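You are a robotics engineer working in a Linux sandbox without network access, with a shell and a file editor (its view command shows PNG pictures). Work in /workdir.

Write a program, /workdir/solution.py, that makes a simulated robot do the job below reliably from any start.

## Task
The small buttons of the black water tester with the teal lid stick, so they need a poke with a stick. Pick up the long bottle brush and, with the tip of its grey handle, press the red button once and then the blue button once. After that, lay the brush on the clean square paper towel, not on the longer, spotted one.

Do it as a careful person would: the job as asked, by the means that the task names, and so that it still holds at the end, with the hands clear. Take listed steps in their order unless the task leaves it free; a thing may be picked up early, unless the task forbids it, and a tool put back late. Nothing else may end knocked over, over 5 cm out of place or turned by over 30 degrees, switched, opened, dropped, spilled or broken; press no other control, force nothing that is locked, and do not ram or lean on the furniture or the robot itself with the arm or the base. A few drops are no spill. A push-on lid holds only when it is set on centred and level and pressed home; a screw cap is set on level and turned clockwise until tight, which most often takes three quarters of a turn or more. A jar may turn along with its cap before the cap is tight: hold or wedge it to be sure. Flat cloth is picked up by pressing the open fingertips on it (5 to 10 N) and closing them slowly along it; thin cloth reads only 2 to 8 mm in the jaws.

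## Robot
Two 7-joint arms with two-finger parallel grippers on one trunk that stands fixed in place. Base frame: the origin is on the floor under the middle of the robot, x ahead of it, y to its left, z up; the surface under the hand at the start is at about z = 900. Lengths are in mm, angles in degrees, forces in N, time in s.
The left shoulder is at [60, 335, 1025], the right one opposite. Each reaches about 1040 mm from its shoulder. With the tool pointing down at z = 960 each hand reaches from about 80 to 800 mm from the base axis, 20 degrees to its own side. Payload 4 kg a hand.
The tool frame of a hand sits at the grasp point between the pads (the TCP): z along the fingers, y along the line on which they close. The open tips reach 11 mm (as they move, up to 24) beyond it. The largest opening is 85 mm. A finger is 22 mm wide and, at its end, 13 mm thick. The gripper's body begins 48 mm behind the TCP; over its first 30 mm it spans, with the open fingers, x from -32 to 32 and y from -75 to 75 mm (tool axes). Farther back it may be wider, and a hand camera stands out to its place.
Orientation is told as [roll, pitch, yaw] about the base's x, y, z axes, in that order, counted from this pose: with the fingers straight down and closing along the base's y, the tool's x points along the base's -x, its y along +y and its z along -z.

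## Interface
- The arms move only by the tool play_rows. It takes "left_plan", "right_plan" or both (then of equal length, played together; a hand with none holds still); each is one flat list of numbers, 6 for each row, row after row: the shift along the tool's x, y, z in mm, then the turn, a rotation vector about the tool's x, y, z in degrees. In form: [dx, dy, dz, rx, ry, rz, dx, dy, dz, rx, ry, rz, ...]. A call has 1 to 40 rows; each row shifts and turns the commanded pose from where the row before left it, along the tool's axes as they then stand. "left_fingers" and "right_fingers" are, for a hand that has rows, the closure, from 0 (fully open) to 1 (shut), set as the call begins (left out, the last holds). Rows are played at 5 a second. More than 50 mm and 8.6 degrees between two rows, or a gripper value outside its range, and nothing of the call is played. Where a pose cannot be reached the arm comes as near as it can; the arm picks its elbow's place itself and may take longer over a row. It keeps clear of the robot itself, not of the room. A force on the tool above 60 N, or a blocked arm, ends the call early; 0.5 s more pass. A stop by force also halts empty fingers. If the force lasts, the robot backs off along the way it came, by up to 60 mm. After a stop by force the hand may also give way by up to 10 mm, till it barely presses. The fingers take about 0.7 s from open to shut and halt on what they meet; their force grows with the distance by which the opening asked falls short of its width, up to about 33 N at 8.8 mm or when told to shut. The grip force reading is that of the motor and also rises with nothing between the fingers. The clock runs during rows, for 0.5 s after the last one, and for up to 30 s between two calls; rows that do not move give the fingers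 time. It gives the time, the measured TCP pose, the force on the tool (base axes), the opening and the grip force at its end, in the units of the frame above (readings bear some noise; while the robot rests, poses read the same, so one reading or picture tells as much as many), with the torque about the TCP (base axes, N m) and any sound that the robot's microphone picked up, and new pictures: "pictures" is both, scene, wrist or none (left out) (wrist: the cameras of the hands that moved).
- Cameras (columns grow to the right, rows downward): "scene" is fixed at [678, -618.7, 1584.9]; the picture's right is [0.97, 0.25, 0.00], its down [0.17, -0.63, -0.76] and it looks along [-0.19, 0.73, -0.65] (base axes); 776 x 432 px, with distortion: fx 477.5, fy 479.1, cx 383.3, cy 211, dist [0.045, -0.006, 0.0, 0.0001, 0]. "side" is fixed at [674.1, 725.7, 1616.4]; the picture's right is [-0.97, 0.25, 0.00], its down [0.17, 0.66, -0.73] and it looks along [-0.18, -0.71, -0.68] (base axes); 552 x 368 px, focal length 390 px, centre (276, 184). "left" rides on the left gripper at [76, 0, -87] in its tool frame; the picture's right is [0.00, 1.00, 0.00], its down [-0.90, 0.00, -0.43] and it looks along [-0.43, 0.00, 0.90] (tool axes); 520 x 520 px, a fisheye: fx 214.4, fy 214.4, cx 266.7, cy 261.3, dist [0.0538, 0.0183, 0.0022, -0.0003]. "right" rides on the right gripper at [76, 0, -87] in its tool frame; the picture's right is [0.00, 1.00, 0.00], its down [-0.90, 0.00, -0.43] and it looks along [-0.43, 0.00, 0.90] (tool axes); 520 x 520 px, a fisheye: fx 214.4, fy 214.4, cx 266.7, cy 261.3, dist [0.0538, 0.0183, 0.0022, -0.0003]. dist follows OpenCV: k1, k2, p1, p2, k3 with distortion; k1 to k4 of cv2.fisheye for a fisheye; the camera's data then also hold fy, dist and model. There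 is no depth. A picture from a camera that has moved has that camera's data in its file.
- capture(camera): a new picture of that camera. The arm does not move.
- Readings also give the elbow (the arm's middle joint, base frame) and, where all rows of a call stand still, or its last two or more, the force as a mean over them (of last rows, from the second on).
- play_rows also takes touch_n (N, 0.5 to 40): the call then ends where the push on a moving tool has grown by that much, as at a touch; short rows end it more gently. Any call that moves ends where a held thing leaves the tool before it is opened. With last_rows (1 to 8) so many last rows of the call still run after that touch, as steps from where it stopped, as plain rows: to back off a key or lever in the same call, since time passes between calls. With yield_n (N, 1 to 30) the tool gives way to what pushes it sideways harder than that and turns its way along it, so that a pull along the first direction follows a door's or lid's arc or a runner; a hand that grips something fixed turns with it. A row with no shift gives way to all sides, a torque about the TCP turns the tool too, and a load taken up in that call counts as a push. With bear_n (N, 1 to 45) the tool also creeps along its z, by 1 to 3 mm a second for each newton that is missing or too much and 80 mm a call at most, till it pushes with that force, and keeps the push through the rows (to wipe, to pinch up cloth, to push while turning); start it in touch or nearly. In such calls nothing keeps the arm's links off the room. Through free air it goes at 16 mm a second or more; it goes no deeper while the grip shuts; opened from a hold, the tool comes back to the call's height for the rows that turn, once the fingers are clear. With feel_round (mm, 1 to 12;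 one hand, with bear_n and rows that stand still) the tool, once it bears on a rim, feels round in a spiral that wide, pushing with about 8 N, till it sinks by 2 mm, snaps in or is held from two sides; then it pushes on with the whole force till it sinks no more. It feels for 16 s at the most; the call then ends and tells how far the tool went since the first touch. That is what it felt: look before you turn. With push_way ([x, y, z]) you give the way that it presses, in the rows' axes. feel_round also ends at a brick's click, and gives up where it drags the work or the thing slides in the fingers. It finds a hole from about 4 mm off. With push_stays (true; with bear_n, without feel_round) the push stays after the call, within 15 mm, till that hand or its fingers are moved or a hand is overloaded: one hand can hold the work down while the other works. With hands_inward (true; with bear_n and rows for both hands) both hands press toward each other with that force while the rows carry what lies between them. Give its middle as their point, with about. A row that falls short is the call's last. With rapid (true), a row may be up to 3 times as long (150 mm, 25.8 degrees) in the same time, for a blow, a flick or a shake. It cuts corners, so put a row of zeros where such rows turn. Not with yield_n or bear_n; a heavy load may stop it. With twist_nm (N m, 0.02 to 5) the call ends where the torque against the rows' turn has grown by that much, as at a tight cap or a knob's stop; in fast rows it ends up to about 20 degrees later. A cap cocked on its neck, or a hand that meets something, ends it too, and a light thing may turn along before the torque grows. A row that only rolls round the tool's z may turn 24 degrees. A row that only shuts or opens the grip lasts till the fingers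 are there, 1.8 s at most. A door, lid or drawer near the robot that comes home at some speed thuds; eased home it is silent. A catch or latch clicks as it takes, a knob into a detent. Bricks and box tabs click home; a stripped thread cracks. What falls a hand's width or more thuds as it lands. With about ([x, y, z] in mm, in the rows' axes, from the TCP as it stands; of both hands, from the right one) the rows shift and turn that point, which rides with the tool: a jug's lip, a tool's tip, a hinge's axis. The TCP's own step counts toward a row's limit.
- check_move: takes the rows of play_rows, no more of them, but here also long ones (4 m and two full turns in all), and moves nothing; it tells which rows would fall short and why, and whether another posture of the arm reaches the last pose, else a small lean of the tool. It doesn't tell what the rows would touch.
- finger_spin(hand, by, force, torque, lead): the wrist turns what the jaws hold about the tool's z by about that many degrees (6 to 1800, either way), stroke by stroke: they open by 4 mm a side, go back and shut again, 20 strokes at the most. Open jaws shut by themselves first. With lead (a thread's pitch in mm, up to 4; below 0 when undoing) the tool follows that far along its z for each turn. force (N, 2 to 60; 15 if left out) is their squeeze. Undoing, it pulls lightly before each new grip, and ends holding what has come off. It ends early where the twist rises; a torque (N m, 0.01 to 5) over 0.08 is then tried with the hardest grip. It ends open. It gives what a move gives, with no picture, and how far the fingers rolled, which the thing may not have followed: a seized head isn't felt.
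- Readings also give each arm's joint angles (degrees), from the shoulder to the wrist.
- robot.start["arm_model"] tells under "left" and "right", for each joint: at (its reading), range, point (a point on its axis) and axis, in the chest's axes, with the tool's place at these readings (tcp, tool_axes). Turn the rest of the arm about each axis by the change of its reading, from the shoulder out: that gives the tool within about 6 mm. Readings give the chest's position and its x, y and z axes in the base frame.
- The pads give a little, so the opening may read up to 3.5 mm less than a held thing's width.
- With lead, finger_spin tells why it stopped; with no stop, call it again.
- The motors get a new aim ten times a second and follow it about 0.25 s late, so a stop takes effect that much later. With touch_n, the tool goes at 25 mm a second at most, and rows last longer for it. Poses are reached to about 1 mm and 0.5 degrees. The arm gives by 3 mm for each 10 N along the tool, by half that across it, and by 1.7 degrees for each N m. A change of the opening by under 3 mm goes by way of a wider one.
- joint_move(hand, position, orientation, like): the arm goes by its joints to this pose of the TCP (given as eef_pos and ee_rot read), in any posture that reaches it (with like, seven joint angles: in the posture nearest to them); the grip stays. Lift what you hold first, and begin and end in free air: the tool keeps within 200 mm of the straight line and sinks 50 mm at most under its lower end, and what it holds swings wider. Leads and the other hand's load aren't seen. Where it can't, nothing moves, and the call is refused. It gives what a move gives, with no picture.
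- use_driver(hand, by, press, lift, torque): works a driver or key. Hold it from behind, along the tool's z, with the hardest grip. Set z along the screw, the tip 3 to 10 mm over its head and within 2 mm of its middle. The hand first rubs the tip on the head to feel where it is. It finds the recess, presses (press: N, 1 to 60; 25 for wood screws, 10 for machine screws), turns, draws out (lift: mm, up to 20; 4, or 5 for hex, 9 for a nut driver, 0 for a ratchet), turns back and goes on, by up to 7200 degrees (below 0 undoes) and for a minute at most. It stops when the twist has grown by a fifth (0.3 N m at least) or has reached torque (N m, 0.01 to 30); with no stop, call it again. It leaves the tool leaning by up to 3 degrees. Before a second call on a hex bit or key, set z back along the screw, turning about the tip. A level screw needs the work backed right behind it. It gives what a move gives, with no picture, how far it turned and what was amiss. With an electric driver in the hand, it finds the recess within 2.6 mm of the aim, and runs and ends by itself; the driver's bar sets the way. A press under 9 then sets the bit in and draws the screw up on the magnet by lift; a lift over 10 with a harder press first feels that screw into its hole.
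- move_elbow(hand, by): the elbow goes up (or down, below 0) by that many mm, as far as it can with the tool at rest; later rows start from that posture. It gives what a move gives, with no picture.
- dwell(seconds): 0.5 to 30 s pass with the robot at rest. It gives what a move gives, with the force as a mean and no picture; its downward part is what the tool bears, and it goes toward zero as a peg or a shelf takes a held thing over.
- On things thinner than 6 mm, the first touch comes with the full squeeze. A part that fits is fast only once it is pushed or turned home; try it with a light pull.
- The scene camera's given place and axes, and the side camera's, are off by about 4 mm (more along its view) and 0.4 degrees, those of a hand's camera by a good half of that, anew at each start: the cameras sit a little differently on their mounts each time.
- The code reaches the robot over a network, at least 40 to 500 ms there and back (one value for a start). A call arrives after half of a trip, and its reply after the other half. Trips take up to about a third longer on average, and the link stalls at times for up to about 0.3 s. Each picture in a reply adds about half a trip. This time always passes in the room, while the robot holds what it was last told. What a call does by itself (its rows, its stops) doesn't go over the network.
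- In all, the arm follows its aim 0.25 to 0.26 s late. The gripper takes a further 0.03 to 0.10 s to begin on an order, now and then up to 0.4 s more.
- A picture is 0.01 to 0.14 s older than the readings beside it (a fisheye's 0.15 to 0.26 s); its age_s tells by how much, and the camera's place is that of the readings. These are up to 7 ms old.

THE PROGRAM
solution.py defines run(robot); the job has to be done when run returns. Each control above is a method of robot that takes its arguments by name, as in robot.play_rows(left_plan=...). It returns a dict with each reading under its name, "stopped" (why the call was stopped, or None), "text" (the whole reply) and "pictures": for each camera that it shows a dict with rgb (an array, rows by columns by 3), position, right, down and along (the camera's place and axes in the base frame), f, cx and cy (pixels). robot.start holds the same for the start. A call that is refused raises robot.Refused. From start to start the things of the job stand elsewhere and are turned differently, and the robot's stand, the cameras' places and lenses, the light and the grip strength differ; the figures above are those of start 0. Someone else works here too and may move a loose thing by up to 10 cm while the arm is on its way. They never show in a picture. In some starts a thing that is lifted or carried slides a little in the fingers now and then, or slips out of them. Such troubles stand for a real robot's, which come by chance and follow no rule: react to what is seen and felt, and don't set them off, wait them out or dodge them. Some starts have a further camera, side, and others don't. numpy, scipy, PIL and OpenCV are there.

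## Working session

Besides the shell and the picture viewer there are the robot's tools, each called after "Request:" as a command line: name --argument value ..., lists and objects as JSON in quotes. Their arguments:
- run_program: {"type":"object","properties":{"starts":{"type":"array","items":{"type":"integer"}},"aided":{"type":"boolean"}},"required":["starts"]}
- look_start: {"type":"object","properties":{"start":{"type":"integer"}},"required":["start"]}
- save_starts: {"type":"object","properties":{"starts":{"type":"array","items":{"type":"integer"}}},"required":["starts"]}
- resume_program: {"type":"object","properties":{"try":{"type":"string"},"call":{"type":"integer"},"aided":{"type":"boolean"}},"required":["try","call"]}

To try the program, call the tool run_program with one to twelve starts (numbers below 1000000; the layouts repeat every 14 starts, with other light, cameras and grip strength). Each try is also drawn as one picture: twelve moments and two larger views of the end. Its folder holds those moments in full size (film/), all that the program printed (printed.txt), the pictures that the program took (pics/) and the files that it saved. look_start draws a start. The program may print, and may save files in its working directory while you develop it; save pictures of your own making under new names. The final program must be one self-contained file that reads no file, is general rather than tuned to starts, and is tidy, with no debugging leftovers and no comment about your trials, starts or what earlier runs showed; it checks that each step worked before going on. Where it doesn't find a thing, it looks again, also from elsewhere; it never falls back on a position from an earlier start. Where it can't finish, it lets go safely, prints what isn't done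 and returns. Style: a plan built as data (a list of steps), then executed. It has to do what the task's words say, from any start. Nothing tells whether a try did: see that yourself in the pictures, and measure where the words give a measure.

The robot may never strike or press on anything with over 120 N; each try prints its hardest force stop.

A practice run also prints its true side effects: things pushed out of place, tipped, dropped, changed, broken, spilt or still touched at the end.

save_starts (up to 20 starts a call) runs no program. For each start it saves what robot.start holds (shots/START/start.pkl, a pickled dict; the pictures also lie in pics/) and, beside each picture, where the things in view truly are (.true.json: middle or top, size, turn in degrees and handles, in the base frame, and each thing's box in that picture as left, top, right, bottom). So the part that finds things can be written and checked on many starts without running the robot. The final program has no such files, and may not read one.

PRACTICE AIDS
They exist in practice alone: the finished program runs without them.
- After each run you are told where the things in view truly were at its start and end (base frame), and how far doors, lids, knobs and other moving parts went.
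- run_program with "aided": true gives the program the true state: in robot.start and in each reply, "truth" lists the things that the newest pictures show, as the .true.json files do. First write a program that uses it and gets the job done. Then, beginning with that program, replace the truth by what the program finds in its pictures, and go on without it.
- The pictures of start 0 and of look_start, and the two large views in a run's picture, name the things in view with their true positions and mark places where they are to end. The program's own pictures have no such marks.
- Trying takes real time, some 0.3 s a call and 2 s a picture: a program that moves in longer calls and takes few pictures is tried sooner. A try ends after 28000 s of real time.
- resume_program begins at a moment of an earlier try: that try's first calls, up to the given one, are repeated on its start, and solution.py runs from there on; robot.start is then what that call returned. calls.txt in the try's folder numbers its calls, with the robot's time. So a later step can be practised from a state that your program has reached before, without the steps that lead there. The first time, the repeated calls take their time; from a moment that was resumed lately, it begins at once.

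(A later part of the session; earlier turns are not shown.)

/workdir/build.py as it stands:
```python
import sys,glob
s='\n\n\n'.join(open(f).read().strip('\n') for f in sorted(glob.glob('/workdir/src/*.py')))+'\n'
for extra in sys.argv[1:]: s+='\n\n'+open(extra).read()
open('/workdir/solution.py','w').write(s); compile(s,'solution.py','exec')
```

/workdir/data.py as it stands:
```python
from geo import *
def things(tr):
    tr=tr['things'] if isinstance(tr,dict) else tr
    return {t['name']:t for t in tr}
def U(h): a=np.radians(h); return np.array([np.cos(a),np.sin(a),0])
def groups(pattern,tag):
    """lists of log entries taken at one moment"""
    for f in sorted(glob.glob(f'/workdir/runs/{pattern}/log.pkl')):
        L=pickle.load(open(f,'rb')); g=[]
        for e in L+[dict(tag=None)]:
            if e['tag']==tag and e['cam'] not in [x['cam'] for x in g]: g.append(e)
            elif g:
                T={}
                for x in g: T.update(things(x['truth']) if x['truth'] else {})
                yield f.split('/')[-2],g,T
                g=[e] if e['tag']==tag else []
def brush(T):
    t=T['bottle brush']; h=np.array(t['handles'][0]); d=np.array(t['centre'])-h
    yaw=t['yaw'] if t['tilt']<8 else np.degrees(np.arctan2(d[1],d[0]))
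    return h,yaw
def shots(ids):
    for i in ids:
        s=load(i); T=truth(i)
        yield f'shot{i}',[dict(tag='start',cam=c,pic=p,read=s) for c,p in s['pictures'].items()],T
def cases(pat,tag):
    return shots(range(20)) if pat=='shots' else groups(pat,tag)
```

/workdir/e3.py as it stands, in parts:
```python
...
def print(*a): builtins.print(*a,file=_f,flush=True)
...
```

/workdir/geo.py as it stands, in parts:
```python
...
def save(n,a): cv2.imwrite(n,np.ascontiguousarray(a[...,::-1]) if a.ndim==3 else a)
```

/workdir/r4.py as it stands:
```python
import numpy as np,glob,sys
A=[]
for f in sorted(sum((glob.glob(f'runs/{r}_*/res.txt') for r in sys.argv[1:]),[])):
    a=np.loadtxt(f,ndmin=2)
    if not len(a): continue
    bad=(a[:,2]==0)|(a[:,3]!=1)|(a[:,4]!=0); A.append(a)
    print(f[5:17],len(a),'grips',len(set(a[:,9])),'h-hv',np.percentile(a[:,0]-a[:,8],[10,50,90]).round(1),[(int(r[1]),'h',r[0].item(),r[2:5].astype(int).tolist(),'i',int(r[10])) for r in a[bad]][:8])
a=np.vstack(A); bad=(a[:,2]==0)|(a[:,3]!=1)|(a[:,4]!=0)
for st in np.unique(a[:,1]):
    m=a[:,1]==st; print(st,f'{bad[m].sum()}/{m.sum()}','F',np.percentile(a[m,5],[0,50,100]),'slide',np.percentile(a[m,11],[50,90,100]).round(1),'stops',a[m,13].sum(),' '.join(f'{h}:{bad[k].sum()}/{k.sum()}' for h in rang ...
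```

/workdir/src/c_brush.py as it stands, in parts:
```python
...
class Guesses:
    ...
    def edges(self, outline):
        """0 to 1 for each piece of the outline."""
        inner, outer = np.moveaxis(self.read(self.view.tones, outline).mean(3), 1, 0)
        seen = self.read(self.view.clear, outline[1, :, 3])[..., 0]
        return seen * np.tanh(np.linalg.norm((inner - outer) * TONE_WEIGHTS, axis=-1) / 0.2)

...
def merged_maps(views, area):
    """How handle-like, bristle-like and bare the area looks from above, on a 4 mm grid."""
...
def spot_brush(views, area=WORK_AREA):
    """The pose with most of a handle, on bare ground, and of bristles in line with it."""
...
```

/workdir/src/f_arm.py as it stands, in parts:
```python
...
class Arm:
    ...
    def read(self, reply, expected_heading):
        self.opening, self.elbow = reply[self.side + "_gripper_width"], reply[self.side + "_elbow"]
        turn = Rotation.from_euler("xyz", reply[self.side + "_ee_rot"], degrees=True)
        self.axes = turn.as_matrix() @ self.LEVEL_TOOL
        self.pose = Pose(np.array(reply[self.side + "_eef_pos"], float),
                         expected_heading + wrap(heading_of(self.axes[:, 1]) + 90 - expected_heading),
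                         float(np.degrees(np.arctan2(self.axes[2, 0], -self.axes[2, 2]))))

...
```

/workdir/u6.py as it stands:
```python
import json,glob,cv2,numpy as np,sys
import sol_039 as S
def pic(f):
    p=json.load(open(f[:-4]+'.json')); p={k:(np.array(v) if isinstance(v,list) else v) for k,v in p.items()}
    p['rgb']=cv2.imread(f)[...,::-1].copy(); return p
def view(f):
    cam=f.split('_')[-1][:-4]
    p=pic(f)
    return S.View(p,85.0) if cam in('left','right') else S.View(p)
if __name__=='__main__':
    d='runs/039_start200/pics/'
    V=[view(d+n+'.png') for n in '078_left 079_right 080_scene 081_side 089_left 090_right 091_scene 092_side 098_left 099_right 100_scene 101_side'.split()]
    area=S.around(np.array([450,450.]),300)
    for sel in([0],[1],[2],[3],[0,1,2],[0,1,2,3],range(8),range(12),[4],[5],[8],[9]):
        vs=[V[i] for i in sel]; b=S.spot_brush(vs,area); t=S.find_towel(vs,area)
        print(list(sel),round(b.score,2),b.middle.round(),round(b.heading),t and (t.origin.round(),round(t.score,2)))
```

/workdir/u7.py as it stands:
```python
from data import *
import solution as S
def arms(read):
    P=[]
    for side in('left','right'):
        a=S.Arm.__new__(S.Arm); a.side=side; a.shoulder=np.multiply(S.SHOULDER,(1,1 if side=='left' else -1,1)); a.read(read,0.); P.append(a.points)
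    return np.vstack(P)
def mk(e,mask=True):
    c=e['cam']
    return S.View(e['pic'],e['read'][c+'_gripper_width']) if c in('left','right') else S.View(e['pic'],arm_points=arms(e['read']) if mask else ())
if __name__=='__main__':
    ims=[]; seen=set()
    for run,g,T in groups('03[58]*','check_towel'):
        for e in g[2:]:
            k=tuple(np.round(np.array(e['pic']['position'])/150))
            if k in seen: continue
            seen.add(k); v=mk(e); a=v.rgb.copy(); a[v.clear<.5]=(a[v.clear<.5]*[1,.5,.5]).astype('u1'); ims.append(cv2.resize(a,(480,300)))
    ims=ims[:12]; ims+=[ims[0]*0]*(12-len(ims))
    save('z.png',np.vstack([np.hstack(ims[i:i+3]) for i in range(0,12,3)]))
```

Request:
run_program --starts '[200,201,202,203,204,205,206,207,208,209,210,211]' --aided true

```text
start 200: the program ran to its end; ended at 1329 s after 1035 calls; force stops 0; side effects: none; picture: runs/043_start200/film.png
truly, at the start (base frame, mm): bottle brush middle [485.0, -58.0, 932.0], turned 115.0 degrees; power button middle [780.0, 155.0, 966.0], slid to -0.0 (shut 0.0, open 3.0); zero button middle [780.0, 198.0, 966.0], slid to -0.0 (shut 0.0, open 3.0); spare paper towel middle [450.0, 450.0, 900.0]
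truly, at the end (base frame, mm): bottle brush middle [511.0, 171.0, 930.0], turned -54.0 degrees; power button middle [780.0, 155.0, 966.0], slid to -0.0 (shut 0.0, open 3.0); zero button middle [780.0, 198.0, 966.0], slid to -0.0 (shut 0.0, open 3.0); spare paper towel middle [450.0, 450.0, 900.0]; chlorine comparator middle [628.0, 554.0, 947.0], turned -96.0 degrees; yellow dropper cap middle [740.0, 440.0, 971.0], turned -85.0 degrees; dpd dye dropper middle [740.0, 440.0, 940.0], turned -85.0 degrees
truly, parts that move: power button slides from 0 (shut) to 3 (open) mm: -0 at the start, -0 to 3 on the way, -0 at the end; zero button slides from 0 (shut) to 3 (open) mm: -0 at the start, -0 to -0 on the way, -0 at the end; top right test bench drawer slides from 0 (shut) to 655 (open) mm: 0 at the start, 0 to 0 on the way, 0 at the end; read button slides from 0 (shut) to 3 (open) mm: -0 at the start, -0 to -0 on the way, -0 at the end; second right test bench drawer slides from 0 (shut) to 655 (open) mm: 0 at the start, 0 to 0 on the way, 0 at the end; photometer lid turns from 0 (shut) to 88 (open) degrees: -0 at the start, -0 to -0 on the way, -0 at the end
160 11

start 201: the program ran to its end; ended at 1517 s after 898 calls; force stops 0; side effects: bottle brush was dropped, not set down; picture: runs/043_start201/film.png
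truly, at the start (base frame, mm): bottle brush middle [455.0, 165.0, 932.0], turned 28.0 degrees; power button middle [780.0, 155.0, 966.0], slid to -0.0 (shut 0.0, open 3.0); zero button middle [780.0, 198.0, 966.0], slid to -0.0 (shut 0.0, open 3.0); spare paper towel middle [450.0, 450.0, 900.0]; pool thermometer middle [680.0, -4.0, 907.0], turned -70.0 degrees; tablet tub middle [660.0, -134.0, 930.0], turned -90.0 degrees; chlorine tablet middle [660.0, -162.0, 911.0], turned -90.0 degrees; chlorine tablet middle [688.0, -134.0, 911.0], turned -90.0 degrees
truly, at the end (base frame, mm): bottle brush middle [510.0, 170.0, 930.0], turned -53.0 degrees; power button middle [780.0, 155.0, 966.0], slid to -0.0 (shut 0.0, open 3.0); zero button middle [780.0, 198.0, 966.0], slid to -0.0 (shut 0.0, open 3.0); spare paper towel middle [450.0, 450.0, 900.0]; chlorine comparator middle [628.0, 554.0, 947.0], turned -96.0 degrees; yellow dropper cap middle [740.0, 440.0, 971.0], turned -85.0 degrees; dpd dye dropper middle [740.0, 440.0, 940.0], turned -85.0 degrees
truly, parts that move: power button slides from 0 (shut) to 3 (open) mm: -0 at the start, -0 to 3 on the way, -0 at the end; zero button slides from 0 (shut) to 3 (open) mm: -0 at the start, -0 to -0 on the way, -0 at the end; read button slides from 0 (shut) to 3 (open) mm: -0 at the start, -0 to -0 on the way, -0 at the end; photometer lid turns from 0 (shut) to 88 (open) degrees: -0 at the start, -0 to -0 on the way, -0 at the end
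28 25

start 202: the program ran to its end; ended at 1430 s after 825 calls; force stops 0; side effects: none; picture: runs/043_start202/film.png
truly, at the start (base frame, mm): bottle brush middle [519.0, 183.0, 932.0], turned -21.0 degrees; power button middle [830.0, 105.0, 966.0], slid to -0.0 (shut 0.0, open 3.0); zero button middle [830.0, 148.0, 966.0], slid to -0.0 (shut 0.0, open 3.0); spare paper towel middle [500.0, 400.0, 900.0]
truly, at the end (base frame, mm): bottle brush middle [560.0, 117.0, 925.0], turned -51.0 degrees; power button middle [830.0, 105.0, 966.0], slid to -0.0 (shut 0.0, open 3.0); zero button middle [830.0, 148.0, 966.0], slid to -0.0 (shut 0.0, open 3.0); spare paper towel middle [500.0, 400.0, 900.0]; chlorine comparator middle [678.0, 504.0, 947.0], turned -96.0 degrees; yellow dropper cap middle [790.0, 390.0, 971.0], turned -85.0 degrees; dpd dye dropper middle [790.0, 390.0, 940.0], turned -85.0 degrees
truly, parts that move: power button slides from 0 (shut) to 3 (open) mm: -0 at the start, -0 to 3 on the way, -0 at the end; zero button slides from 0 (shut) to 3 (open) mm: -0 at the start, -0 to -0 on the way, -0 at the end; read button slides from 0 (shut) to 3 (open) mm: -0 at the start, -0 to -0 on the way, -0 at the end; photometer lid turns from 0 (shut) to 88 (open) degrees: -0 at the start, -0 to -0 on the way, -0 at the end
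23 25

start 203: the program ran to its end; ended at 1708 s after 1018 calls; force stops 0; side effects: none; picture: runs/043_start203/film.png
truly, at the start (base frame, mm): bottle brush middle [543.0, 133.0, 932.0], turned 173.0 degrees; power button middle [830.0, 55.0, 966.0], slid to -0.0 (shut 0.0, open 3.0); zero button middle [830.0, 98.0, 966.0], slid to -0.0 (shut 0.0, open 3.0); spare paper towel middle [500.0, 350.0, 900.0]; chlorine comparator middle [678.0, 454.0, 947.0], turned -96.0 degrees
truly, at the end (base frame, mm): bottle brush middle [566.0, 73.0, 932.0], turned -55.0 degrees; power button middle [830.0, 55.0, 966.0], slid to -0.0 (shut 0.0, open 3.0); zero button middle [830.0, 98.0, 966.0], slid to -0.0 (shut 0.0, open 3.0); spare paper towel middle [500.0, 350.0, 900.0]; chlorine comparator middle [678.0, 454.0, 947.0], turned -96.0 degrees; yellow dropper cap middle [790.0, 340.0, 971.0], turned -85.0 degrees; dpd dye dropper middle [790.0, 340.0, 940.0], turned -85.0 degrees; yellow dropper cap middle [790.0, 410.0, 971.0], turned -82.0 degrees
truly, parts that move: power button slides from 0 (shut) to 3 (open) mm: -0 at the start, -0 to 3 on the way, -0 at the end; zero button slides from 0 (shut) to 3 (open) mm: -0 at the start, -0 to -0 on the way, -0 at the end; read button slides from 0 (shut) to 3 (open) mm: -0 at the start, -0 to -0 on the way, -0 at the end; photometer lid turns from 0 (shut) to 88 (open) degrees: -0 at the start, -0 to -0 on the way, -0 at the end
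160 11

start 204: the program ran to its end; ended at 2194 s after 1117 calls; force stops 0; side effects: none; picture: runs/043_start204/film.png
truly, at the start (base frame, mm): bottle brush middle [570.0, 185.0, 932.0], turned 11.0 degrees; power button middle [880.0, 105.0, 966.0], slid to -0.0 (shut 0.0, open 3.0); zero button middle [880.0, 148.0, 966.0], slid to -0.0 (shut 0.0, open 3.0); spare paper towel middle [550.0, 400.0, 900.0]; chlorine tablet middle [732.0, -188.0, 911.0], turned -90.0 degrees
truly, at the end (base frame, mm): bottle brush middle [626.0, 123.0, 922.0], turned -61.0 degrees; power button middle [880.0, 105.0, 966.0], slid to -0.0 (shut 0.0, open 3.0); zero button middle [880.0, 148.0, 966.0], slid to -0.0 (shut 0.0, open 3.0); spare paper towel middle [549.0, 403.0, 900.0]; chlorine comparator middle [728.0, 504.0, 947.0], turned -96.0 degrees; yellow dropper cap middle [840.0, 390.0, 971.0], turned -85.0 degrees; dpd dye dropper middle [840.0, 390.0, 940.0], turned -85.0 degrees
truly, parts that move: power button slides from 0 (shut) to 3 (open) mm: -0 at the start, -0 to 3 on the way, -0 at the end; zero button slides from 0 (shut) to 3 (open) mm: -0 at the start, -0 to -0 on the way, -0 at the end; read button slides from 0 (shut) to 3 (open) mm: -0 at the start, -0 to -0 on the way, -0 at the end; photometer lid turns from 0 (shut) to 88 (open) degrees: -0 at the start, -0 to -0 on the way, -0 at the end; top right test bench drawer slides from 0 (shut) to 655 (open) mm: 0 at the start, 0 to 0 on the way, 0 at the end; right test bench cupboard door turns from 0 (shut) to 94 (open) degrees: 0 at the start, 0 to 0 on the way, 0 at the end; second right test bench drawer slides from 0 (shut) to 655 (open) mm: 0 at the start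, 0 to 0 on the way, 0 at the end
62 25

start 205: the program ran to its end; ended at 1980 s after 1330 calls; force stops 0; side effects: none; picture: runs/043_start205/film.png
truly, at the start (base frame, mm): bottle brush middle [469.0, -58.0, 932.0], turned 102.0 degrees; power button middle [780.0, 105.0, 966.0], slid to -0.0 (shut 0.0, open 3.0); zero button middle [780.0, 148.0, 966.0], slid to -0.0 (shut 0.0, open 3.0); spare paper towel middle [450.0, 400.0, 900.0]; pool thermometer middle [637.0, -100.0, 907.0], turned -70.0 degrees; chlorine tablet middle [589.0, -230.0, 911.0], turned -90.0 degrees; chlorine tablet middle [617.0, -202.0, 911.0], turned -90.0 degrees; tablet tub middle [617.0, -230.0, 930.0], turned -90.0 degrees; chlorine tablet middle [617.0, -258.0, 911.0], turned -90.0 degrees; chlorine tablet middle [645.0, -230.0, 911.0], turned -90.0 degrees; spare sample bottle cap middle [757.0, -220.0, 1023.0], turned -84.0 degrees; spare sample bottle middle [757.0, -220.0, 964.0], turned -84.0 degrees; read button middle [780.0, 55.0, 966.0], slid to -0.0 (shut 0.0, open 3.0); top right test bench drawer middle [651.0, -113.0, 769.0], slid to 0.0 (shut 0.0, open 655.0); chlorine comparator middle [628.0, 504.0, 947.0], turned -96.0 degrees; yellow dropper cap middle [740.0, 390.0, 971.0], turned -85.0 degrees
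truly, at the end (base frame, mm): bottle brush middle [507.0, 117.0, 925.0], turned -50.0 degrees; power button middle [780.0, 105.0, 966.0], slid to -0.0 (shut 0.0, open 3.0); zero button middle [780.0, 148.0, 966.0], slid to -0.0 (shut 0.0, open 3.0); spare paper towel middle [450.0, 400.0, 900.0]; chlorine comparator middle [628.0, 504.0, 947.0], turned -96.0 degrees; yellow dropper cap middle [740.0, 390.0, 971.0], turned -85.0 degrees; dpd dye dropper middle [740.0, 390.0, 940.0], turned -85.0 degrees
truly, parts that move: power button slides from 0 (shut) to 3 (open) mm: -0 at the start, -0 to 3 on the way, -0 at the end; zero button slides from 0 (shut) to 3 (open) mm: -0 at the start, -0 to -0 on the way, -0 at the end; read button slides from 0 (shut) to 3 (open) mm: -0 at the start, -0 to -0 on the way, -0 at the end; top right test bench drawer slides from 0 (shut) to 655 (open) mm: 0 at the start, 0 to 0 on the way, 0 at the end; photometer lid turns from 0 (shut) to 88 (open) degrees: -0 at the start, -0 to -0 on the way, -0 at the end
115 25

start 206: the program ran to its end; ended at 1137 s after 643 calls; force stops 0; side effects: bottle brush on the floor; picture: runs/043_start206/film.png
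truly, at the start (base frame, mm): bottle brush middle [410.0, 12.0, 932.0], turned -84.0 degrees; power button middle [780.0, 55.0, 966.0], slid to -0.0 (shut 0.0, open 3.0); zero button middle [780.0, 98.0, 966.0], slid to -0.0 (shut 0.0, open 3.0); spare paper towel middle [450.0, 350.0, 900.0]
truly, at the end (base frame, mm): power button middle [780.0, 55.0, 966.0], slid to -0.0 (shut 0.0, open 3.0); zero button middle [780.0, 98.0, 966.0], slid to -0.0 (shut 0.0, open 3.0); spare paper towel middle [450.0, 350.0, 900.0]; read button middle [780.0, 5.0, 966.0], slid to -0.0 (shut 0.0, open 3.0); tablet tub middle [723.0, -280.0, 930.0], turned -90.0 degrees; chlorine tablet middle [723.0, -308.0, 911.0], turned -90.0 degrees; chlorine tablet middle [723.0, -252.0, 911.0], turned -90.0 degrees
truly, parts that move: power button slides from 0 (shut) to 3 (open) mm: -0 at the start, -0 to -0 on the way, -0 at the end; zero button slides from 0 (shut) to 3 (open) mm: -0 at the start, -0 to -0 on the way, -0 at the end; read button slides from 0 (shut) to 3 (open) mm: -0 at the start, -0 to -0 on the way, -0 at the end; photometer lid turns from 0 (shut) to 88 (open) degrees: -0 at the start, -0 to -0 on the way, -0 at the end
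0 25

start 207: the program ran to its end; ended at 1489 s after 963 calls; force stops 0; side effects: none; picture: runs/043_start207/film.png
truly, at the start (base frame, mm): bottle brush middle [518.0, -93.0, 932.0], turned -162.0 degrees; power button middle [830.0, 55.0, 966.0], slid to -0.0 (shut 0.0, open 3.0); zero button middle [830.0, 98.0, 966.0], slid to -0.0 (shut 0.0, open 3.0); spare paper towel middle [500.0, 350.0, 900.0]; chlorine tablet middle [732.0, -280.0, 911.0], turned -90.0 degrees; pool thermometer middle [780.0, -150.0, 907.0], turned -70.0 degrees; tablet tub middle [760.0, -280.0, 930.0], turned -90.0 degrees; read button middle [830.0, 5.0, 966.0], slid to -0.0 (shut 0.0, open 3.0); chlorine tablet middle [760.0, -308.0, 911.0], turned -90.0 degrees; chlorine tablet middle [788.0, -280.0, 911.0], turned -90.0 degrees; top right test bench drawer middle [701.0, -163.0, 769.0], slid to 0.0 (shut 0.0, open 655.0)
truly, at the end (base frame, mm): bottle brush middle [578.0, 60.0, 931.0], turned -59.0 degrees; power button middle [830.0, 55.0, 966.0], slid to -0.0 (shut 0.0, open 3.0); zero button middle [830.0, 98.0, 966.0], slid to -0.0 (shut 0.0, open 3.0); spare paper towel middle [500.0, 350.0, 900.0]; chlorine comparator middle [678.0, 454.0, 947.0], turned -96.0 degrees; yellow dropper cap middle [790.0, 340.0, 971.0], turned -85.0 degrees; dpd dye dropper middle [790.0, 340.0, 940.0], turned -85.0 degrees; yellow dropper cap middle [790.0, 410.0, 971.0], turned -82.0 degrees
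truly, parts that move: power button slides from 0 (shut) to 3 (open) mm: -0 at the start, -0 to 3 on the way, -0 at the end; zero button slides from 0 (shut) to 3 (open) mm: -0 at the start, -0 to -0 on the way, -0 at the end; read button slides from 0 (shut) to 3 (open) mm: -0 at the start, -0 to -0 on the way, -0 at the end; top right test bench drawer slides from 0 (shut) to 655 (open) mm: 0 at the start, 0 to 0 on the way, 0 at the end; photometer lid turns from 0 (shut) to 88 (open) degrees: -0 at the start, -0 to -0 on the way, -0 at the end
160 9

start 208: the program ran to its end; ended at 1651 s after 1010 calls; force stops 0; side effects: none; picture: runs/043_start208/film.png
truly, at the start (base frame, mm): bottle brush middle [652.0, 56.0, 932.0], turned -7.0 degrees; power button middle [880.0, 55.0, 966.0], slid to -0.0 (shut 0.0, open 3.0); zero button middle [880.0, 98.0, 966.0], slid to -0.0 (shut 0.0, open 3.0); spare paper towel middle [550.0, 350.0, 900.0]; pool thermometer middle [713.0, -150.0, 907.0], turned -70.0 degrees; chlorine tablet middle [665.0, -280.0, 911.0], turned -90.0 degrees; chlorine tablet middle [693.0, -252.0, 911.0], turned -90.0 degrees; tablet tub middle [693.0, -280.0, 930.0], turned -90.0 degrees; chlorine tablet middle [693.0, -308.0, 911.0], turned -90.0 degrees; chlorine tablet middle [721.0, -280.0, 911.0], turned -90.0 degrees; spare sample bottle cap middle [833.0, -270.0, 1023.0], turned -84.0 degrees
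truly, at the end (base frame, mm): bottle brush middle [623.0, 71.0, 922.0], turned -61.0 degrees; power button middle [880.0, 55.0, 966.0], slid to -0.0 (shut 0.0, open 3.0); zero button middle [880.0, 98.0, 966.0], slid to -0.0 (shut 0.0, open 3.0); spare paper towel middle [550.0, 350.0, 900.0]; chlorine comparator middle [728.0, 454.0, 947.0], turned -96.0 degrees; yellow dropper cap middle [840.0, 340.0, 971.0], turned -85.0 degrees; dpd dye dropper middle [840.0, 340.0, 940.0], turned -85.0 degrees
truly, parts that move: power button slides from 0 (shut) to 3 (open) mm: -0 at the start, -0 to 3 on the way, -0 at the end; zero button slides from 0 (shut) to 3 (open) mm: -0 at the start, -0 to -0 on the way, -0 at the end; read button slides from 0 (shut) to 3 (open) mm: -0 at the start, -0 to -0 on the way, -0 at the end; photometer lid turns from 0 (shut) to 88 (open) degrees: -0 at the start, -0 to -0 on the way, -0 at the end; top right test bench drawer slides from 0 (shut) to 655 (open) mm: 0 at the start, 0 to 0 on the way, 0 at the end; second right test bench drawer slides from 0 (shut) to 655 (open) mm: 0 at the start, 0 to 0 on the way, 0 at the end; right test bench cupboard door turns from 0 (shut) to 94 (open) degrees: 0 at the start, 0 to 0 on the way, 0 at the end
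52 25

start 209: the program ran to its end; ended at 2456 s after 1337 calls; force stops 0; side effects: none; picture: runs/043_start209/film.png
truly, at the start (base frame, mm): bottle brush middle [583.0, -4.0, 932.0], turned -168.0 degrees; power button middle [830.0, 105.0, 966.0], slid to -0.0 (shut 0.0, open 3.0); zero button middle [830.0, 148.0, 966.0], slid to -0.0 (shut 0.0, open 3.0); spare paper towel middle [500.0, 400.0, 900.0]; chlorine comparator middle [678.0, 504.0, 947.0], turned -96.0 degrees
truly, at the end (base frame, mm): bottle brush middle [574.0, 129.0, 928.0], turned -60.0 degrees; power button middle [830.0, 105.0, 966.0], slid to -0.0 (shut 0.0, open 3.0); zero button middle [830.0, 148.0, 966.0], slid to -0.0 (shut 0.0, open 3.0); spare paper towel middle [500.0, 400.0, 900.0]; chlorine comparator middle [678.0, 504.0, 947.0], turned -96.0 degrees; yellow dropper cap middle [790.0, 390.0, 971.0], turned -85.0 degrees; dpd dye dropper middle [790.0, 390.0, 940.0], turned -85.0 degrees
truly, parts that move: power button slides from 0 (shut) to 3 (open) mm: -0 at the start, -0 to 3 on the way, -0 at the end; zero button slides from 0 (shut) to 3 (open) mm: -0 at the start, -0 to -0 on the way, -0 at the end; read button slides from 0 (shut) to 3 (open) mm: -0 at the start, -0 to -0 on the way, -0 at the end; photometer lid turns from 0 (shut) to 88 (open) degrees: -0 at the start, -0 to -0 on the way, -0 at the end
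114 25

start 210: the program ran to its end; ended at 1981 s after 913 calls; force stops 0; side effects: bottle brush was dropped, not set down; picture: runs/043_start210/film.png
truly, at the start (base frame, mm): bottle brush middle [493.0, -115.0, 932.0], turned 119.0 degrees; power button middle [830.0, 105.0, 966.0], slid to -0.0 (shut 0.0, open 3.0); zero button middle [830.0, 148.0, 966.0], slid to -0.0 (shut 0.0, open 3.0); spare paper towel middle [500.0, 400.0, 900.0]; pool thermometer middle [730.0, -156.0, 907.0], turned -70.0 degrees; chlorine tablet middle [710.0, -258.0, 911.0], turned -90.0 degrees; tablet tub middle [710.0, -286.0, 930.0], turned -90.0 degrees; chlorine tablet middle [710.0, -314.0, 911.0], turned -90.0 degrees; read button middle [830.0, 55.0, 966.0], slid to -0.0 (shut 0.0, open 3.0); top right test bench drawer middle [701.0, -113.0, 769.0], slid to 0.0 (shut 0.0, open 655.0)
truly, at the end (base frame, mm): bottle brush middle [573.0, 112.0, 917.0], turned -62.0 degrees; power button middle [830.0, 105.0, 966.0], slid to -0.0 (shut 0.0, open 3.0); zero button middle [830.0, 148.0, 966.0], slid to -0.0 (shut 0.0, open 3.0); spare paper towel middle [500.0, 400.0, 900.0]; chlorine comparator middle [678.0, 504.0, 947.0], turned -96.0 degrees; yellow dropper cap middle [790.0, 390.0, 971.0], turned -85.0 degrees; dpd dye dropper middle [790.0, 390.0, 940.0], turned -85.0 degrees
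truly, parts that move: power button slides from 0 (shut) to 3 (open) mm: -0 at the start, -0 to 3 on the way, -0 at the end; zero button slides from 0 (shut) to 3 (open) mm: -0 at the start, -0 to -0 on the way, -0 at the end; read button slides from 0 (shut) to 3 (open) mm: -0 at the start, -0 to -0 on the way, -0 at the end; top right test bench drawer slides from 0 (shut) to 655 (open) mm: 0 at the start, 0 to 0 on the way, 0 at the end; photometer lid turns from 0 (shut) to 88 (open) degrees: -0 at the start, -0 to -0 on the way, -0 at the end
33 25

start 211: the program ran to its end; ended at 2303 s after 1079 calls; force stops 1, the hardest at 64 N; side effects: none; picture: runs/043_start211/film.png
truly, at the start (base frame, mm): bottle brush middle [490.0, 163.0, 932.0], turned 175.0 degrees; power button middle [830.0, 105.0, 966.0], slid to -0.0 (shut 0.0, open 3.0); zero button middle [830.0, 148.0, 966.0], slid to -0.0 (shut 0.0, open 3.0); spare paper towel middle [500.0, 400.0, 900.0]
truly, at the end (base frame, mm): bottle brush middle [559.0, 116.0, 925.0], turned -50.0 degrees; power button middle [830.0, 105.0, 966.0], slid to -0.0 (shut 0.0, open 3.0); zero button middle [830.0, 148.0, 966.0], slid to -0.0 (shut 0.0, open 3.0); spare paper towel middle [500.0, 400.0, 900.0]; chlorine comparator middle [678.0, 504.0, 947.0], turned -96.0 degrees; yellow dropper cap middle [790.0, 390.0, 971.0], turned -85.0 degrees; dpd dye dropper middle [790.0, 390.0, 940.0], turned -85.0 degrees
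truly, parts that move: power button slides from 0 (shut) to 3 (open) mm: -0 at the start, -0 to 3 on the way, -0 at the end; zero button slides from 0 (shut) to 3 (open) mm: -0 at the start, -0 to -0 on the way, -0 at the end; read button slides from 0 (shut) to 3 (open) mm: -0 at the start, -0 to -0 on the way, -0 at the end; photometer lid turns from 0 (shut) to 88 (open) degrees: -0 at the start, -0 to -0 on the way, -0 at the end
50 25
```

```bash
cd /workdir; python r4.py 043; python build.py
```

```text
043_start200 160 grips 11 h-hv [-0.8  0.5  2.4] []
043_start201 28 grips 17 h-hv [-1.1 -0.6  0.9] []
043_start202 23 grips 12 h-hv [-1.5 -1.   0.5] []
043_start203 160 grips 10 h-hv [-1.1 -0.   1.2] [(1, 'h', 3.7, [0, 2, 0], 'i', 1), (0, 'h', 2.5, [0, 1, 0], 'i', 3)]
043_start204 62 grips 21 h-hv [-1.3 -0.1  1.1] [(0, 'h', 2.5, [0, 2, 0], 'i', 0)]
043_start205 115 grips 24 h-hv [-1.   0.2  3. ] []
043_start207 160 grips 9 h-hv [-0.1  0.9  2.3] [(0, 'h', 5.7, [0, 2, 0], 'i', 18), (0, 'h', 7.1, [0, 2, 0], 'i', 0), (0, 'h', -2.0, [0, 1, 0], 'i', 10), (1, 'h', 6.4, [1, 3, 0], 'i', 3), (1, 'h', 0.5, [0, 1, 0], 'i', 13), (1, 'h', -0.8, [0, 1, 0], 'i', 17)]
043_start208 52 grips 14 h-hv [-0.4  0.6  1.7] [(1, 'h', 4.2, [0, 1, 0], 'i', 10), (0, 'h', 2.6, [0, 1, 0], 'i', 0)]
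043_start209 114 grips 25 h-hv [0.3 1.3 2.4] [(0, 'h', 5.6, [0, 2, 0], 'i', 0)]
043_start210 33 grips 13 h-hv [-0.9  0.1  3. ] []
043_start211 50 grips 24 h-hv [-1.2  0.   0.8] [(1, 'h', 4.8, [0, 2, 0], 'i', 5), (1, 'h', 5.4, [1, 3, 0], 'i', 7), (0, 'h', 2.6, [0, 2, 0], 'i', 0)]
0.0 8/480 F [11.8 18.3 25.7] slide [0.5 1.3 3.4] stops 0.0 -4:0/5 -2:1/53 0:0/108 2:4/119 4:2/130 6:1/64 8:0/1
1.0 7/477 F [-1.  14.8 25.8] slide [ 0.9  2.9 50.8] stops 1.0 -4:0/3 -2:1/40 0:1/125 2:1/119 4:3/119 6:1/67 8:0/4/workdir/r4.py:4: UserWarning: loadtxt: input contained no data: "runs/043_start206/res.txt"
  a=np.loadtxt(f,ndmin=2)
```

```bash
cd /workdir && head -70 runs/043_start206/calls.txt | tr '\n' ';'; ls runs/043_start206/pics | grep png | head -60 | tr '\n' ' '
```

```text
1 8.5 s joint_move;2 9.5 s play_rows;3 19.4 s joint_move;4 20.4 s play_rows;5 20.4 s capture;6 20.6 s capture;7 20.7 s capture;8 20.9 s capture;9 27.2 s play_rows;10 27.3 s check_move;11 30.7 s play_rows;12 30.8 s capture;13 32.7 s play_rows;14 32.7 s capture;15 35.8 s play_rows;16 35.9 s capture;17 38.3 s play_rows;18 39.7 s play_rows;19 42.1 s play_rows;20 44.1 s play_rows;21 45.7 s play_rows;22 46.7 s play_rows;23 51.0 s joint_move;24 52.0 s play_rows;25 56.0 s joint_move;26 57.0 s play_rows;27 57.1 s capture;28 57.3 s capture;29 57.4 s capture;30 57.5 s capture;31 63.3 s play_rows;32 63.4 s check_move;33 66.8 s play_rows;34 66.8 s capture;35 68.8 s play_rows;36 68.8 s capture;37 71.8 s play_rows;38 71.9 s capture;39 74.4 s play_rows;40 75.8 s play_rows;41 78.0 s play_rows;42 80.6 s play_rows;43 82.6 s play_rows;44 84.3 s play_rows;45 85.3 s play_rows;46 92.8 s joint_move;47 93.8 s play_rows;48 97.7 s joint_move;49 98.7 s play_rows;50 98.8 s capture;51 99.0 s capture;52 99.1 s capture;53 99.2 s capture;54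 104.7 s play_rows;55 104.8 s check_move;56 107.8 s play_rows;57 107.9 s capture;58 109.7 s play_rows;59 109.8 s capture;60 113.1 s play_rows;61 113.2 s capture;62 115.5 s play_rows;63 116.9 s play_rows;64 118.7 s play_rows;65 121.7 s play_rows;66 125.3 s play_rows;67 125.4 s capture;68 127.7 s play_rows;69 129.7 s play_rows;70 130.7 s play_rows;000_left.png 000_right.png 000_scene.png 000_side.png 007_left.png 008_right.png 009_scene.png 010_side.png 015_left.png 018_left.png 020_left.png 035_left.png 036_right.png 037_scene.png 038_side.png 043_left.png 046_left.png 048_left.png 064_left.png 065_right.png 066_scene.png 067_side.png 072_left.png 074_left.png 077_left.png 084_right.png 096_left.png 097_right.png 098_scene.png 099_side.png 105_left.png 106_right.png 107_scene.png 108_side.png 114_left.png 115_right.png 116_scene.png 117_side.png 125_left.png 126_right.png 127_scene.png 128_side.png 134_left.png 135_right.png 136_scene.png 137_side.png 143_left.png 144_right.png 145_scene.png 146_side.png 154_left.png 155_right.png 156_scene.png 157_side.png 162_left.png 163_right.png 164_scene.png 165_side.png 171_left.png 172_right.png 
```

View /workdir/runs/043_start206/film.png

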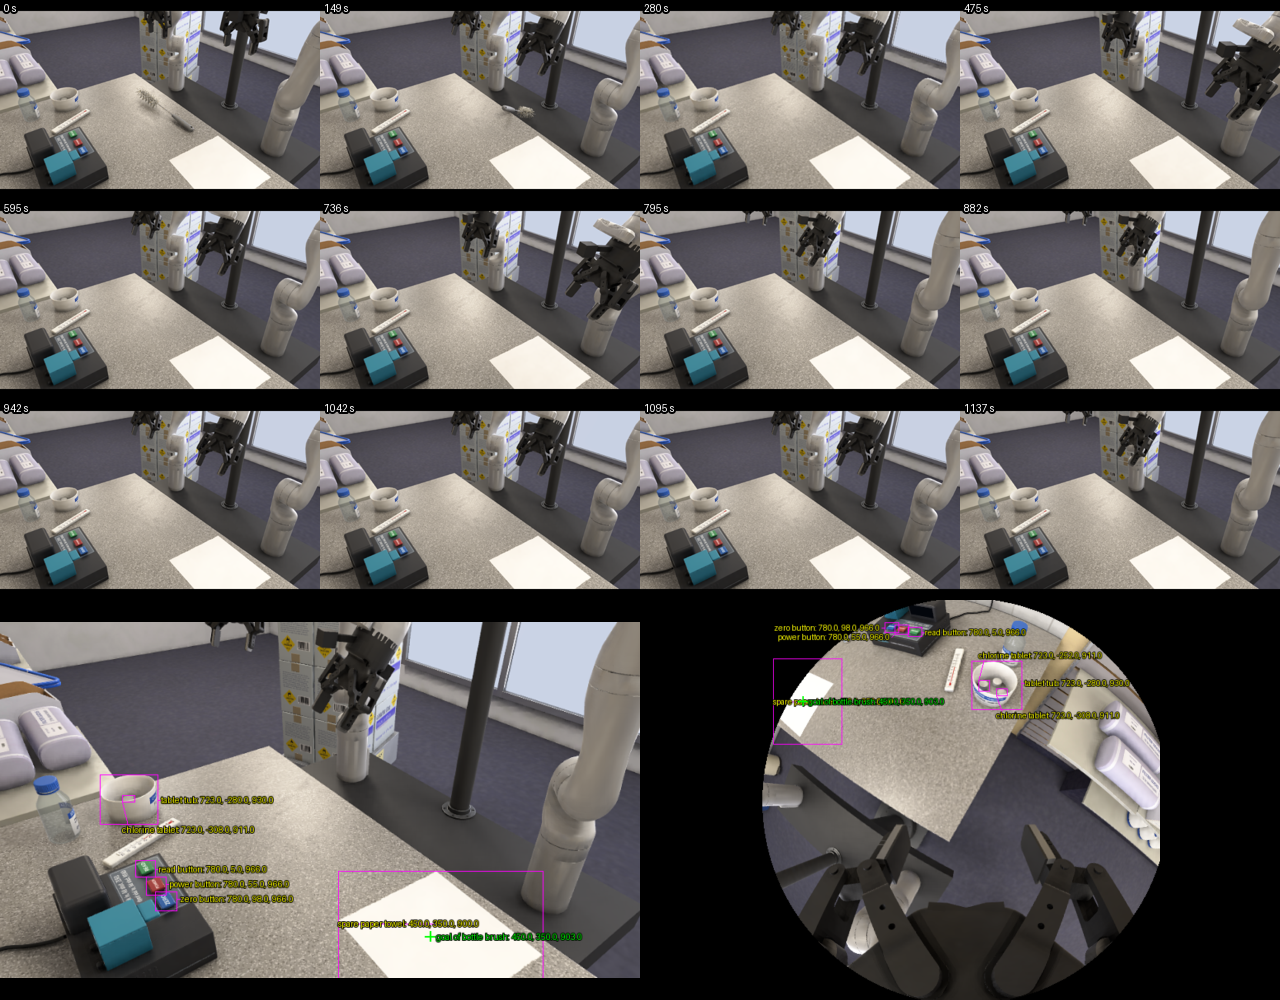

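```bash
cd /workdir && sed -n 70,135p runs/043_start206/calls.txt | tr '\n' ';'; python - <<'EOF'
import cv2,numpy as np,os
d='runs/043_start206/pics/'
n=[f for f in sorted(os.listdir(d)) if f.endswith('png')]
print(n[60:110])
ims=[]
for f in ['084_right.png','096_left.png','098_scene.png','105_left.png','125_left.png','154_left.png','181_left.png','201_left.png']:
    if not os.path.exists(d+f): f=[m for m in n if m>=f and 'left' in m][0]
    a=cv2.resize(cv2.imread(d+f),(440,440)); cv2.putText(a,f,(5,20),0,.6,(0,255,255),2); ims.append(a)
cv2.imwrite('z.png',np.vstack([np.hstack(ims[:4]),np.hstack(ims[4:])]))
EOF
```

```text
70 130.7 s play_rows;71 131.9 s play_rows;72 137.7 s joint_move;73 138.7 s play_rows;74 147.4 s joint_move;75 148.3 s play_rows;76 148.4 s capture;77 148.6 s capture;78 148.7 s capture;79 148.9 s capture;80 156.2 s joint_move;81 157.2 s play_rows;82 159.5 s joint_move;83 160.5 s play_rows;84 160.6 s capture;85 160.7 s capture;86 160.9 s capture;87 161.1 s capture;88 170.2 s joint_move;89 171.2 s play_rows;90 175.1 s joint_move;91 176.1 s play_rows;92 176.2 s capture;93 176.3 s capture;94 176.4 s capture;95 176.6 s capture;96 183.9 s play_rows;97 185.0 s play_rows;98 187.7 s joint_move;99 188.7 s play_rows;100 192.1 s joint_move;101 193.1 s play_rows;102 193.1 s capture;103 193.3 s capture;104 193.5 s capture;105 193.6 s capture;106 200.8 s joint_move;107 201.8 s play_rows;108 204.0 s joint_move;109 205.0 s play_rows;110 205.1 s capture;111 205.2 s capture;112 205.3 s capture;113 205.4 s capture;114 215.1 s joint_move;115 216.0 s play_rows;116 219.9 s joint_move;117 220.8 s play_rows;118 221.2 s capture;119 221.3 s capture;120 221.4 s capture;121 221.6 s capture;122 228.7 s play_rows;123 229.7 s play_rows;124 232.3 s joint_move;125 233.3 s play_rows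;126 236.7 s joint_move;127 237.7 s play_rows;128 237.9 s capture;129 238.0 s capture;130 238.2 s capture;131 238.3 s capture;132 245.3 s joint_move;133 246.3 s play_rows;134 248.6 s joint_move;135 249.6 s play_rows;['173_scene.png', '174_side.png', '182_left.png', '183_right.png', '184_scene.png', '185_side.png', '190_left.png', '191_right.png', '192_scene.png', '193_side.png', '198_left.png', '199_right.png', '201_scene.png', '202_side.png', '209_left.png', '210_right.png', '212_scene.png', '213_side.png', '218_left.png', '219_right.png', '220_scene.png', '221_side.png', '226_left.png', '227_right.png', '228_scene.png', '229_side.png', '236_left.png', '237_right.png', '238_scene.png', '239_side.png', '244_left.png', '245_right.png', '246_scene.png', '247_side.png', '252_left.png', '253_right.png', '254_scene.png', '255_side.png', '262_left.png', '263_right.png', '264_scene.png', '265_side.png', '270_left.png', '271_right.png', '272_scene.png', '273_side.png', '278_left.png', '279_right.png', '280_scene.png', '281_side.png']
```

View /workdir/z.png

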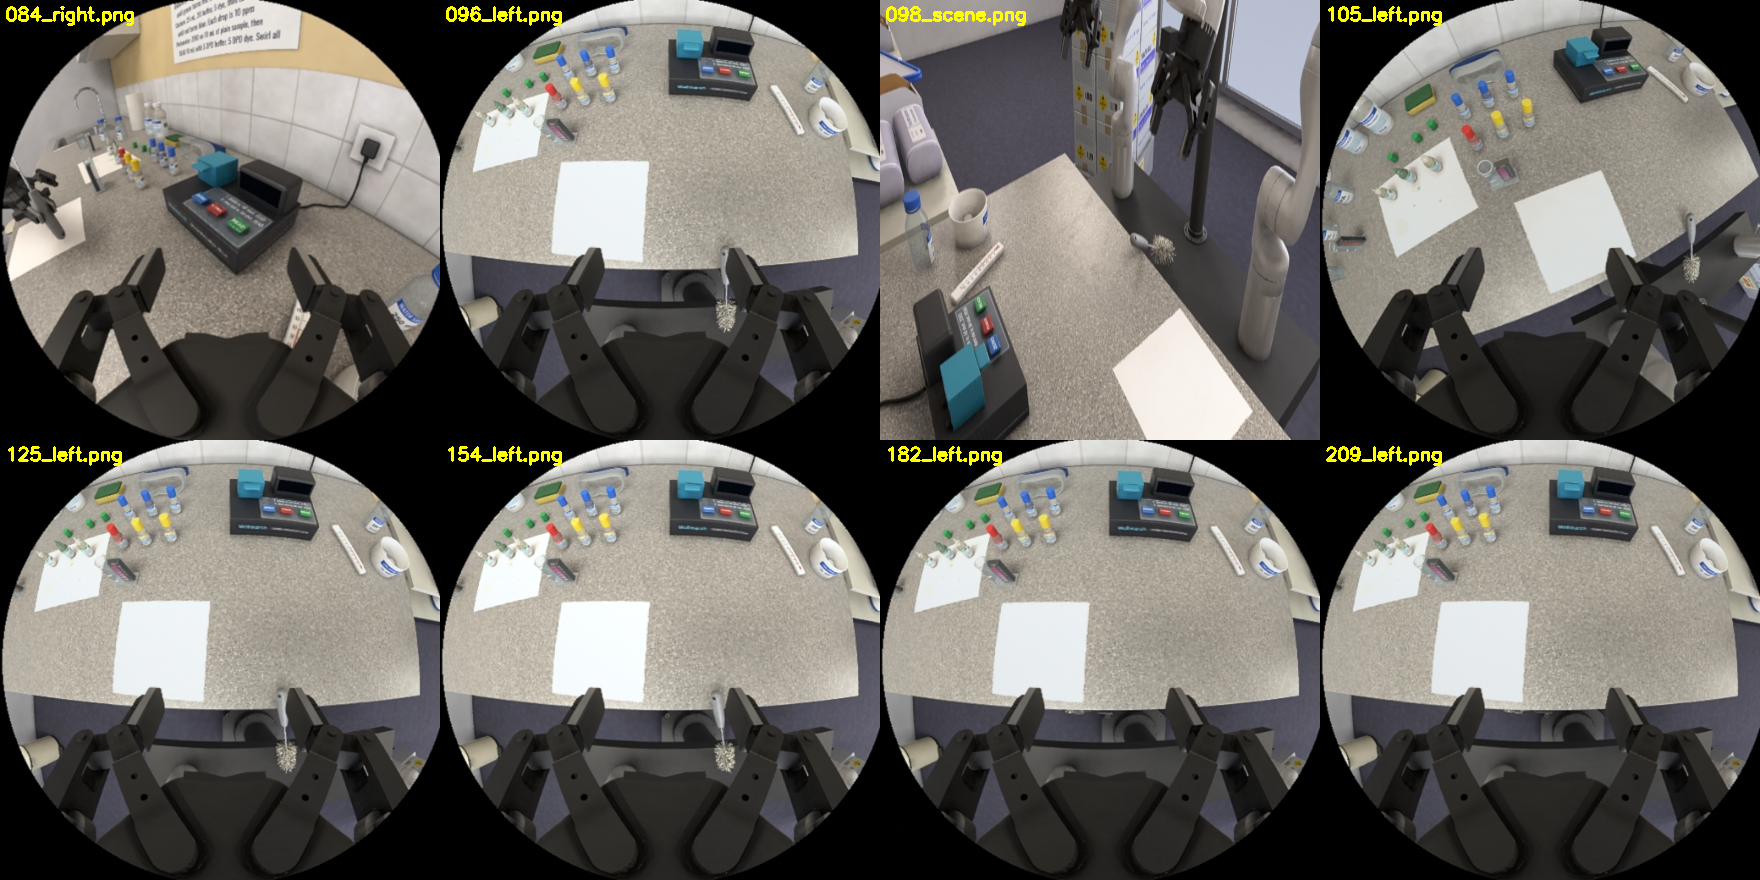

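```bash
cd /workdir && cat > r5.py <<'EOF'
import numpy as np,glob,sys
np.set_printoptions(linewidth=200,suppress=True)
A=[]
for f in sorted(glob.glob('runs/04[23]_*/res.txt')):
    if not open(f).read().strip(): continue
    a=np.loadtxt(f,ndmin=2); A.append(np.c_[a,np.full(len(a),int(f[14:17]))])
a=np.vstack(A); bad=(a[:,2]==0)|(a[:,3]!=1)|(a[:,4]!=0)
print('h var tog c1 c2 F dz open hv grip i slide cm stop pitch start'); print(a[bad])
for name,c,edges in(('open',7,[0,22.5,23.5,24.1,30]),('pitch',14,[0,66,70,74,78,82,86,100]),('i',10,[0,1,2,4,8,12,30]),('slide',11,[-9,-.5,0.3,1,2,99]),('F',5,[-9,12,15,18,21,40])):
    print(name,' '.join(f'{lo}:{bad[k].sum()}/{k.sum()}' for lo,hi in zip(edges,edges[1:]) for k in [(a[:,c]>=lo)&(a[:,c]<hi)]))
for s in np.unique(a[:,-1]):
    m=(a[:,-1]==s)&(a[:,1]==0); print(s,bad[a[:,-1]==s].sum(),m.sum(),'F',np.median(a[m,5]).round(1),'dz-h',np.median(a[m,6]-a[m,0]).round(1),'pitch',np.percentile(a[m,14],[10,50,90]).round(),'open',np.percentile(a[m,7],[10,50,90]).round(1))
EOF
python r5.py; cat > u9.py <<'EOF'
from u7 import *
import u6
run,g,T=next(groups('038*','check_towel')); rd=g[0]['read']
d='runs/043_start206/pics/'
V=[mk(dict(cam=m.split('_')[1],pic=u6.pic(d+m+'.png'),read=rd)) for m in '096_left 097_right 098_scene 099_side 105_left 106_right 107_scene 108_side 114_left 115_right 116_scene 117_side'.split()]
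for n in(4,8,12):
    b=S.spot_brush(V[:n]); print(n,b.score,b.tip.round(),b.heading)
    b=S.spot_brush(V[:n],((100,560),(-250,200))); print(n,b.score,b.tip.round(),b.heading)
M=S.merged_maps(V,((100,700),(-400,400))); save('z.png',cv2.resize((np.hstack([M[::-1,::-1,i] for i in range(3)])*255).astype('u1')[...,None].repeat(3,2),None,fx=2.5,fy=2.5))
EOF
python u9.py
```

```text
h var tog c1 c2 F dz open hv grip i slide cm stop pitch start
[[  4.3   0.    0.    2.    0.   19.1  12.   24.2   4.9   1.    6.    0.8   0.    0.   76.8 207. ]
 [  3.7   1.    0.    2.    0.   11.8  13.4  24.4   4.2   4.    1.    2.4   0.    0.   77.4 203. ]
 [  2.5   0.    0.    1.    0.   17.1  11.2  24.3   3.9  10.    3.    2.    0.    0.   71.7 203. ]
 [  2.5   0.    0.    2.    0.   17.7  10.3  20.9   2.6   4.    0.    1.5   0.    0.   69.6 204. ]
 [  5.7   0.    0.    2.    0.   13.9  15.8  24.    5.3   2.   18.    3.    0.    0.   81.4 207. ]
 [  7.1   0.    0.    2.    0.   12.5  15.3  24.3   6.7   4.    0.    0.7   0.    0.   69.5 207. ]
 [ -2.    0.    0.    1.    0.   25.2   5.7  24.3  -2.9   4.   10.    0.7   0.    0.   75.5 207. ]
 [  6.4   1.    1.    3.    0.   -0.6  27.5  23.7   6.4   5.    3.   18.9   0.    0.   71.5 207. ]
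 [  0.5   1.    0.    1.    0.   20.2   7.7  24.2  -1.7   9.   13.    0.1   0.    0.   79.9 207. ]
 [ -0.8   1.    0.    1.    0.   22.8   6.1  24.2  -2.8   9.   17.    0.2   0.    0.   81.3 207. ]
 [  4.2   1.    0.    1.    0.   10.3  17.2  21.1   1.7   4.   10.    6.5   0.    0.   74.5 208. ]
 [  2.6   0.    0.    1.    0.   17.9   9.7  17.5   2.9  24.    0.    0.2   0.    0.   80.5 208. ]
 [  5.6   0.    0.    2.    0.   12.8  13.8  20.8   4.2   6.    0.    2.    0.    0.   70.2 209. ]
 [  4.8   1.    0.    2.    0.    9.7  16.5  24.2   4.2   3.    5.    4.4   0.    0.   71.1 211. ]
 [  5.4   1.    1.    3.    0.   -1.   48.4  15.6   3.3   3.    7.   50.8   0.    1.   76.  211. ]
 [  2.6   0.    0.    2.    0.   16.2  13.   17.5   2.3  12.    0.    3.4   0.    0.   70.1 211. ]]
open 0:6/135 22.5:0/33 23.5:2/96 24.1:8/733
pitch 0:0/0 66:2/217 70:5/317 74:5/190 78:4/179 82:0/70 86:0/24
i 0:5/182 1:1/62 2:2/122 4:3/213 8:2/167 12:3/251
slide -9:0/37 -0.5:3/258 0.3:3/346 1:1/243 2:9/113
F -9:5/73 12:3/236 15:4/337 18:2/236 21:2/115
200.0 0 80 F 18.9 dz-h 7.3 pitch [69. 75. 83.] open [23.8 24.3 24.5]
201.0 0 14 F 20.0 dz-h 7.3 pitch [69. 70. 73.] open [17.6 20.8 24.3]
202.0 0 12 F 17.2 dz-h 7.7 pitch [69. 70. 71.] open [17.9 21.6 24.6]
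203.0 2 80 F 18.5 dz-h 7.4 pitch [70. 76. 83.] open [24.  24.4 24.5]
204.0 1 31 F 17.2 dz-h 7.1 pitch [70. 77. 83.] open [17.5 23.5 24.4]
205.0 0 58 F 18.6 dz-h 7.4 pitch [69. 70. 76.] open [23.  24.4 24.5]
207.0 7 100 F 19.0 dz-h 7.2 pitch [69. 75. 82.] open [24.2 24.3 24.5]
208.0 2 26 F 17.6 dz-h 7.1 pitch [69. 73. 78.] open [20.4 24.2 24.5]
209.0 1 57 F 18.1 dz-h 7.3 pitch [69. 73. 80.] open [20.9 24.3 24.5]
210.0 0 17 F 18.0 dz-h 7.6 pitch [69. 70. 73.] open [17.5 23.6 24.7]
211.0 3 25 F 17.3 dz-h 7.4 pitch [69. 70. 85.] open [17.5 24.1 24.2]
4 0.4464113712310791 [743. -13. 909.] -95.0
4 0.2582666277885437 [ 126. -198.  909.] -135.0
8 0.3870505392551422 [743.  -9. 909.] -95.0
8 0.2501780688762665 [ 126. -198.  909.] -135.0
12 0.42215460538864136 [743.  -9. 909.] -95.0
12 0.25162816047668457 [ 126. -198.  909.] -135.0
```

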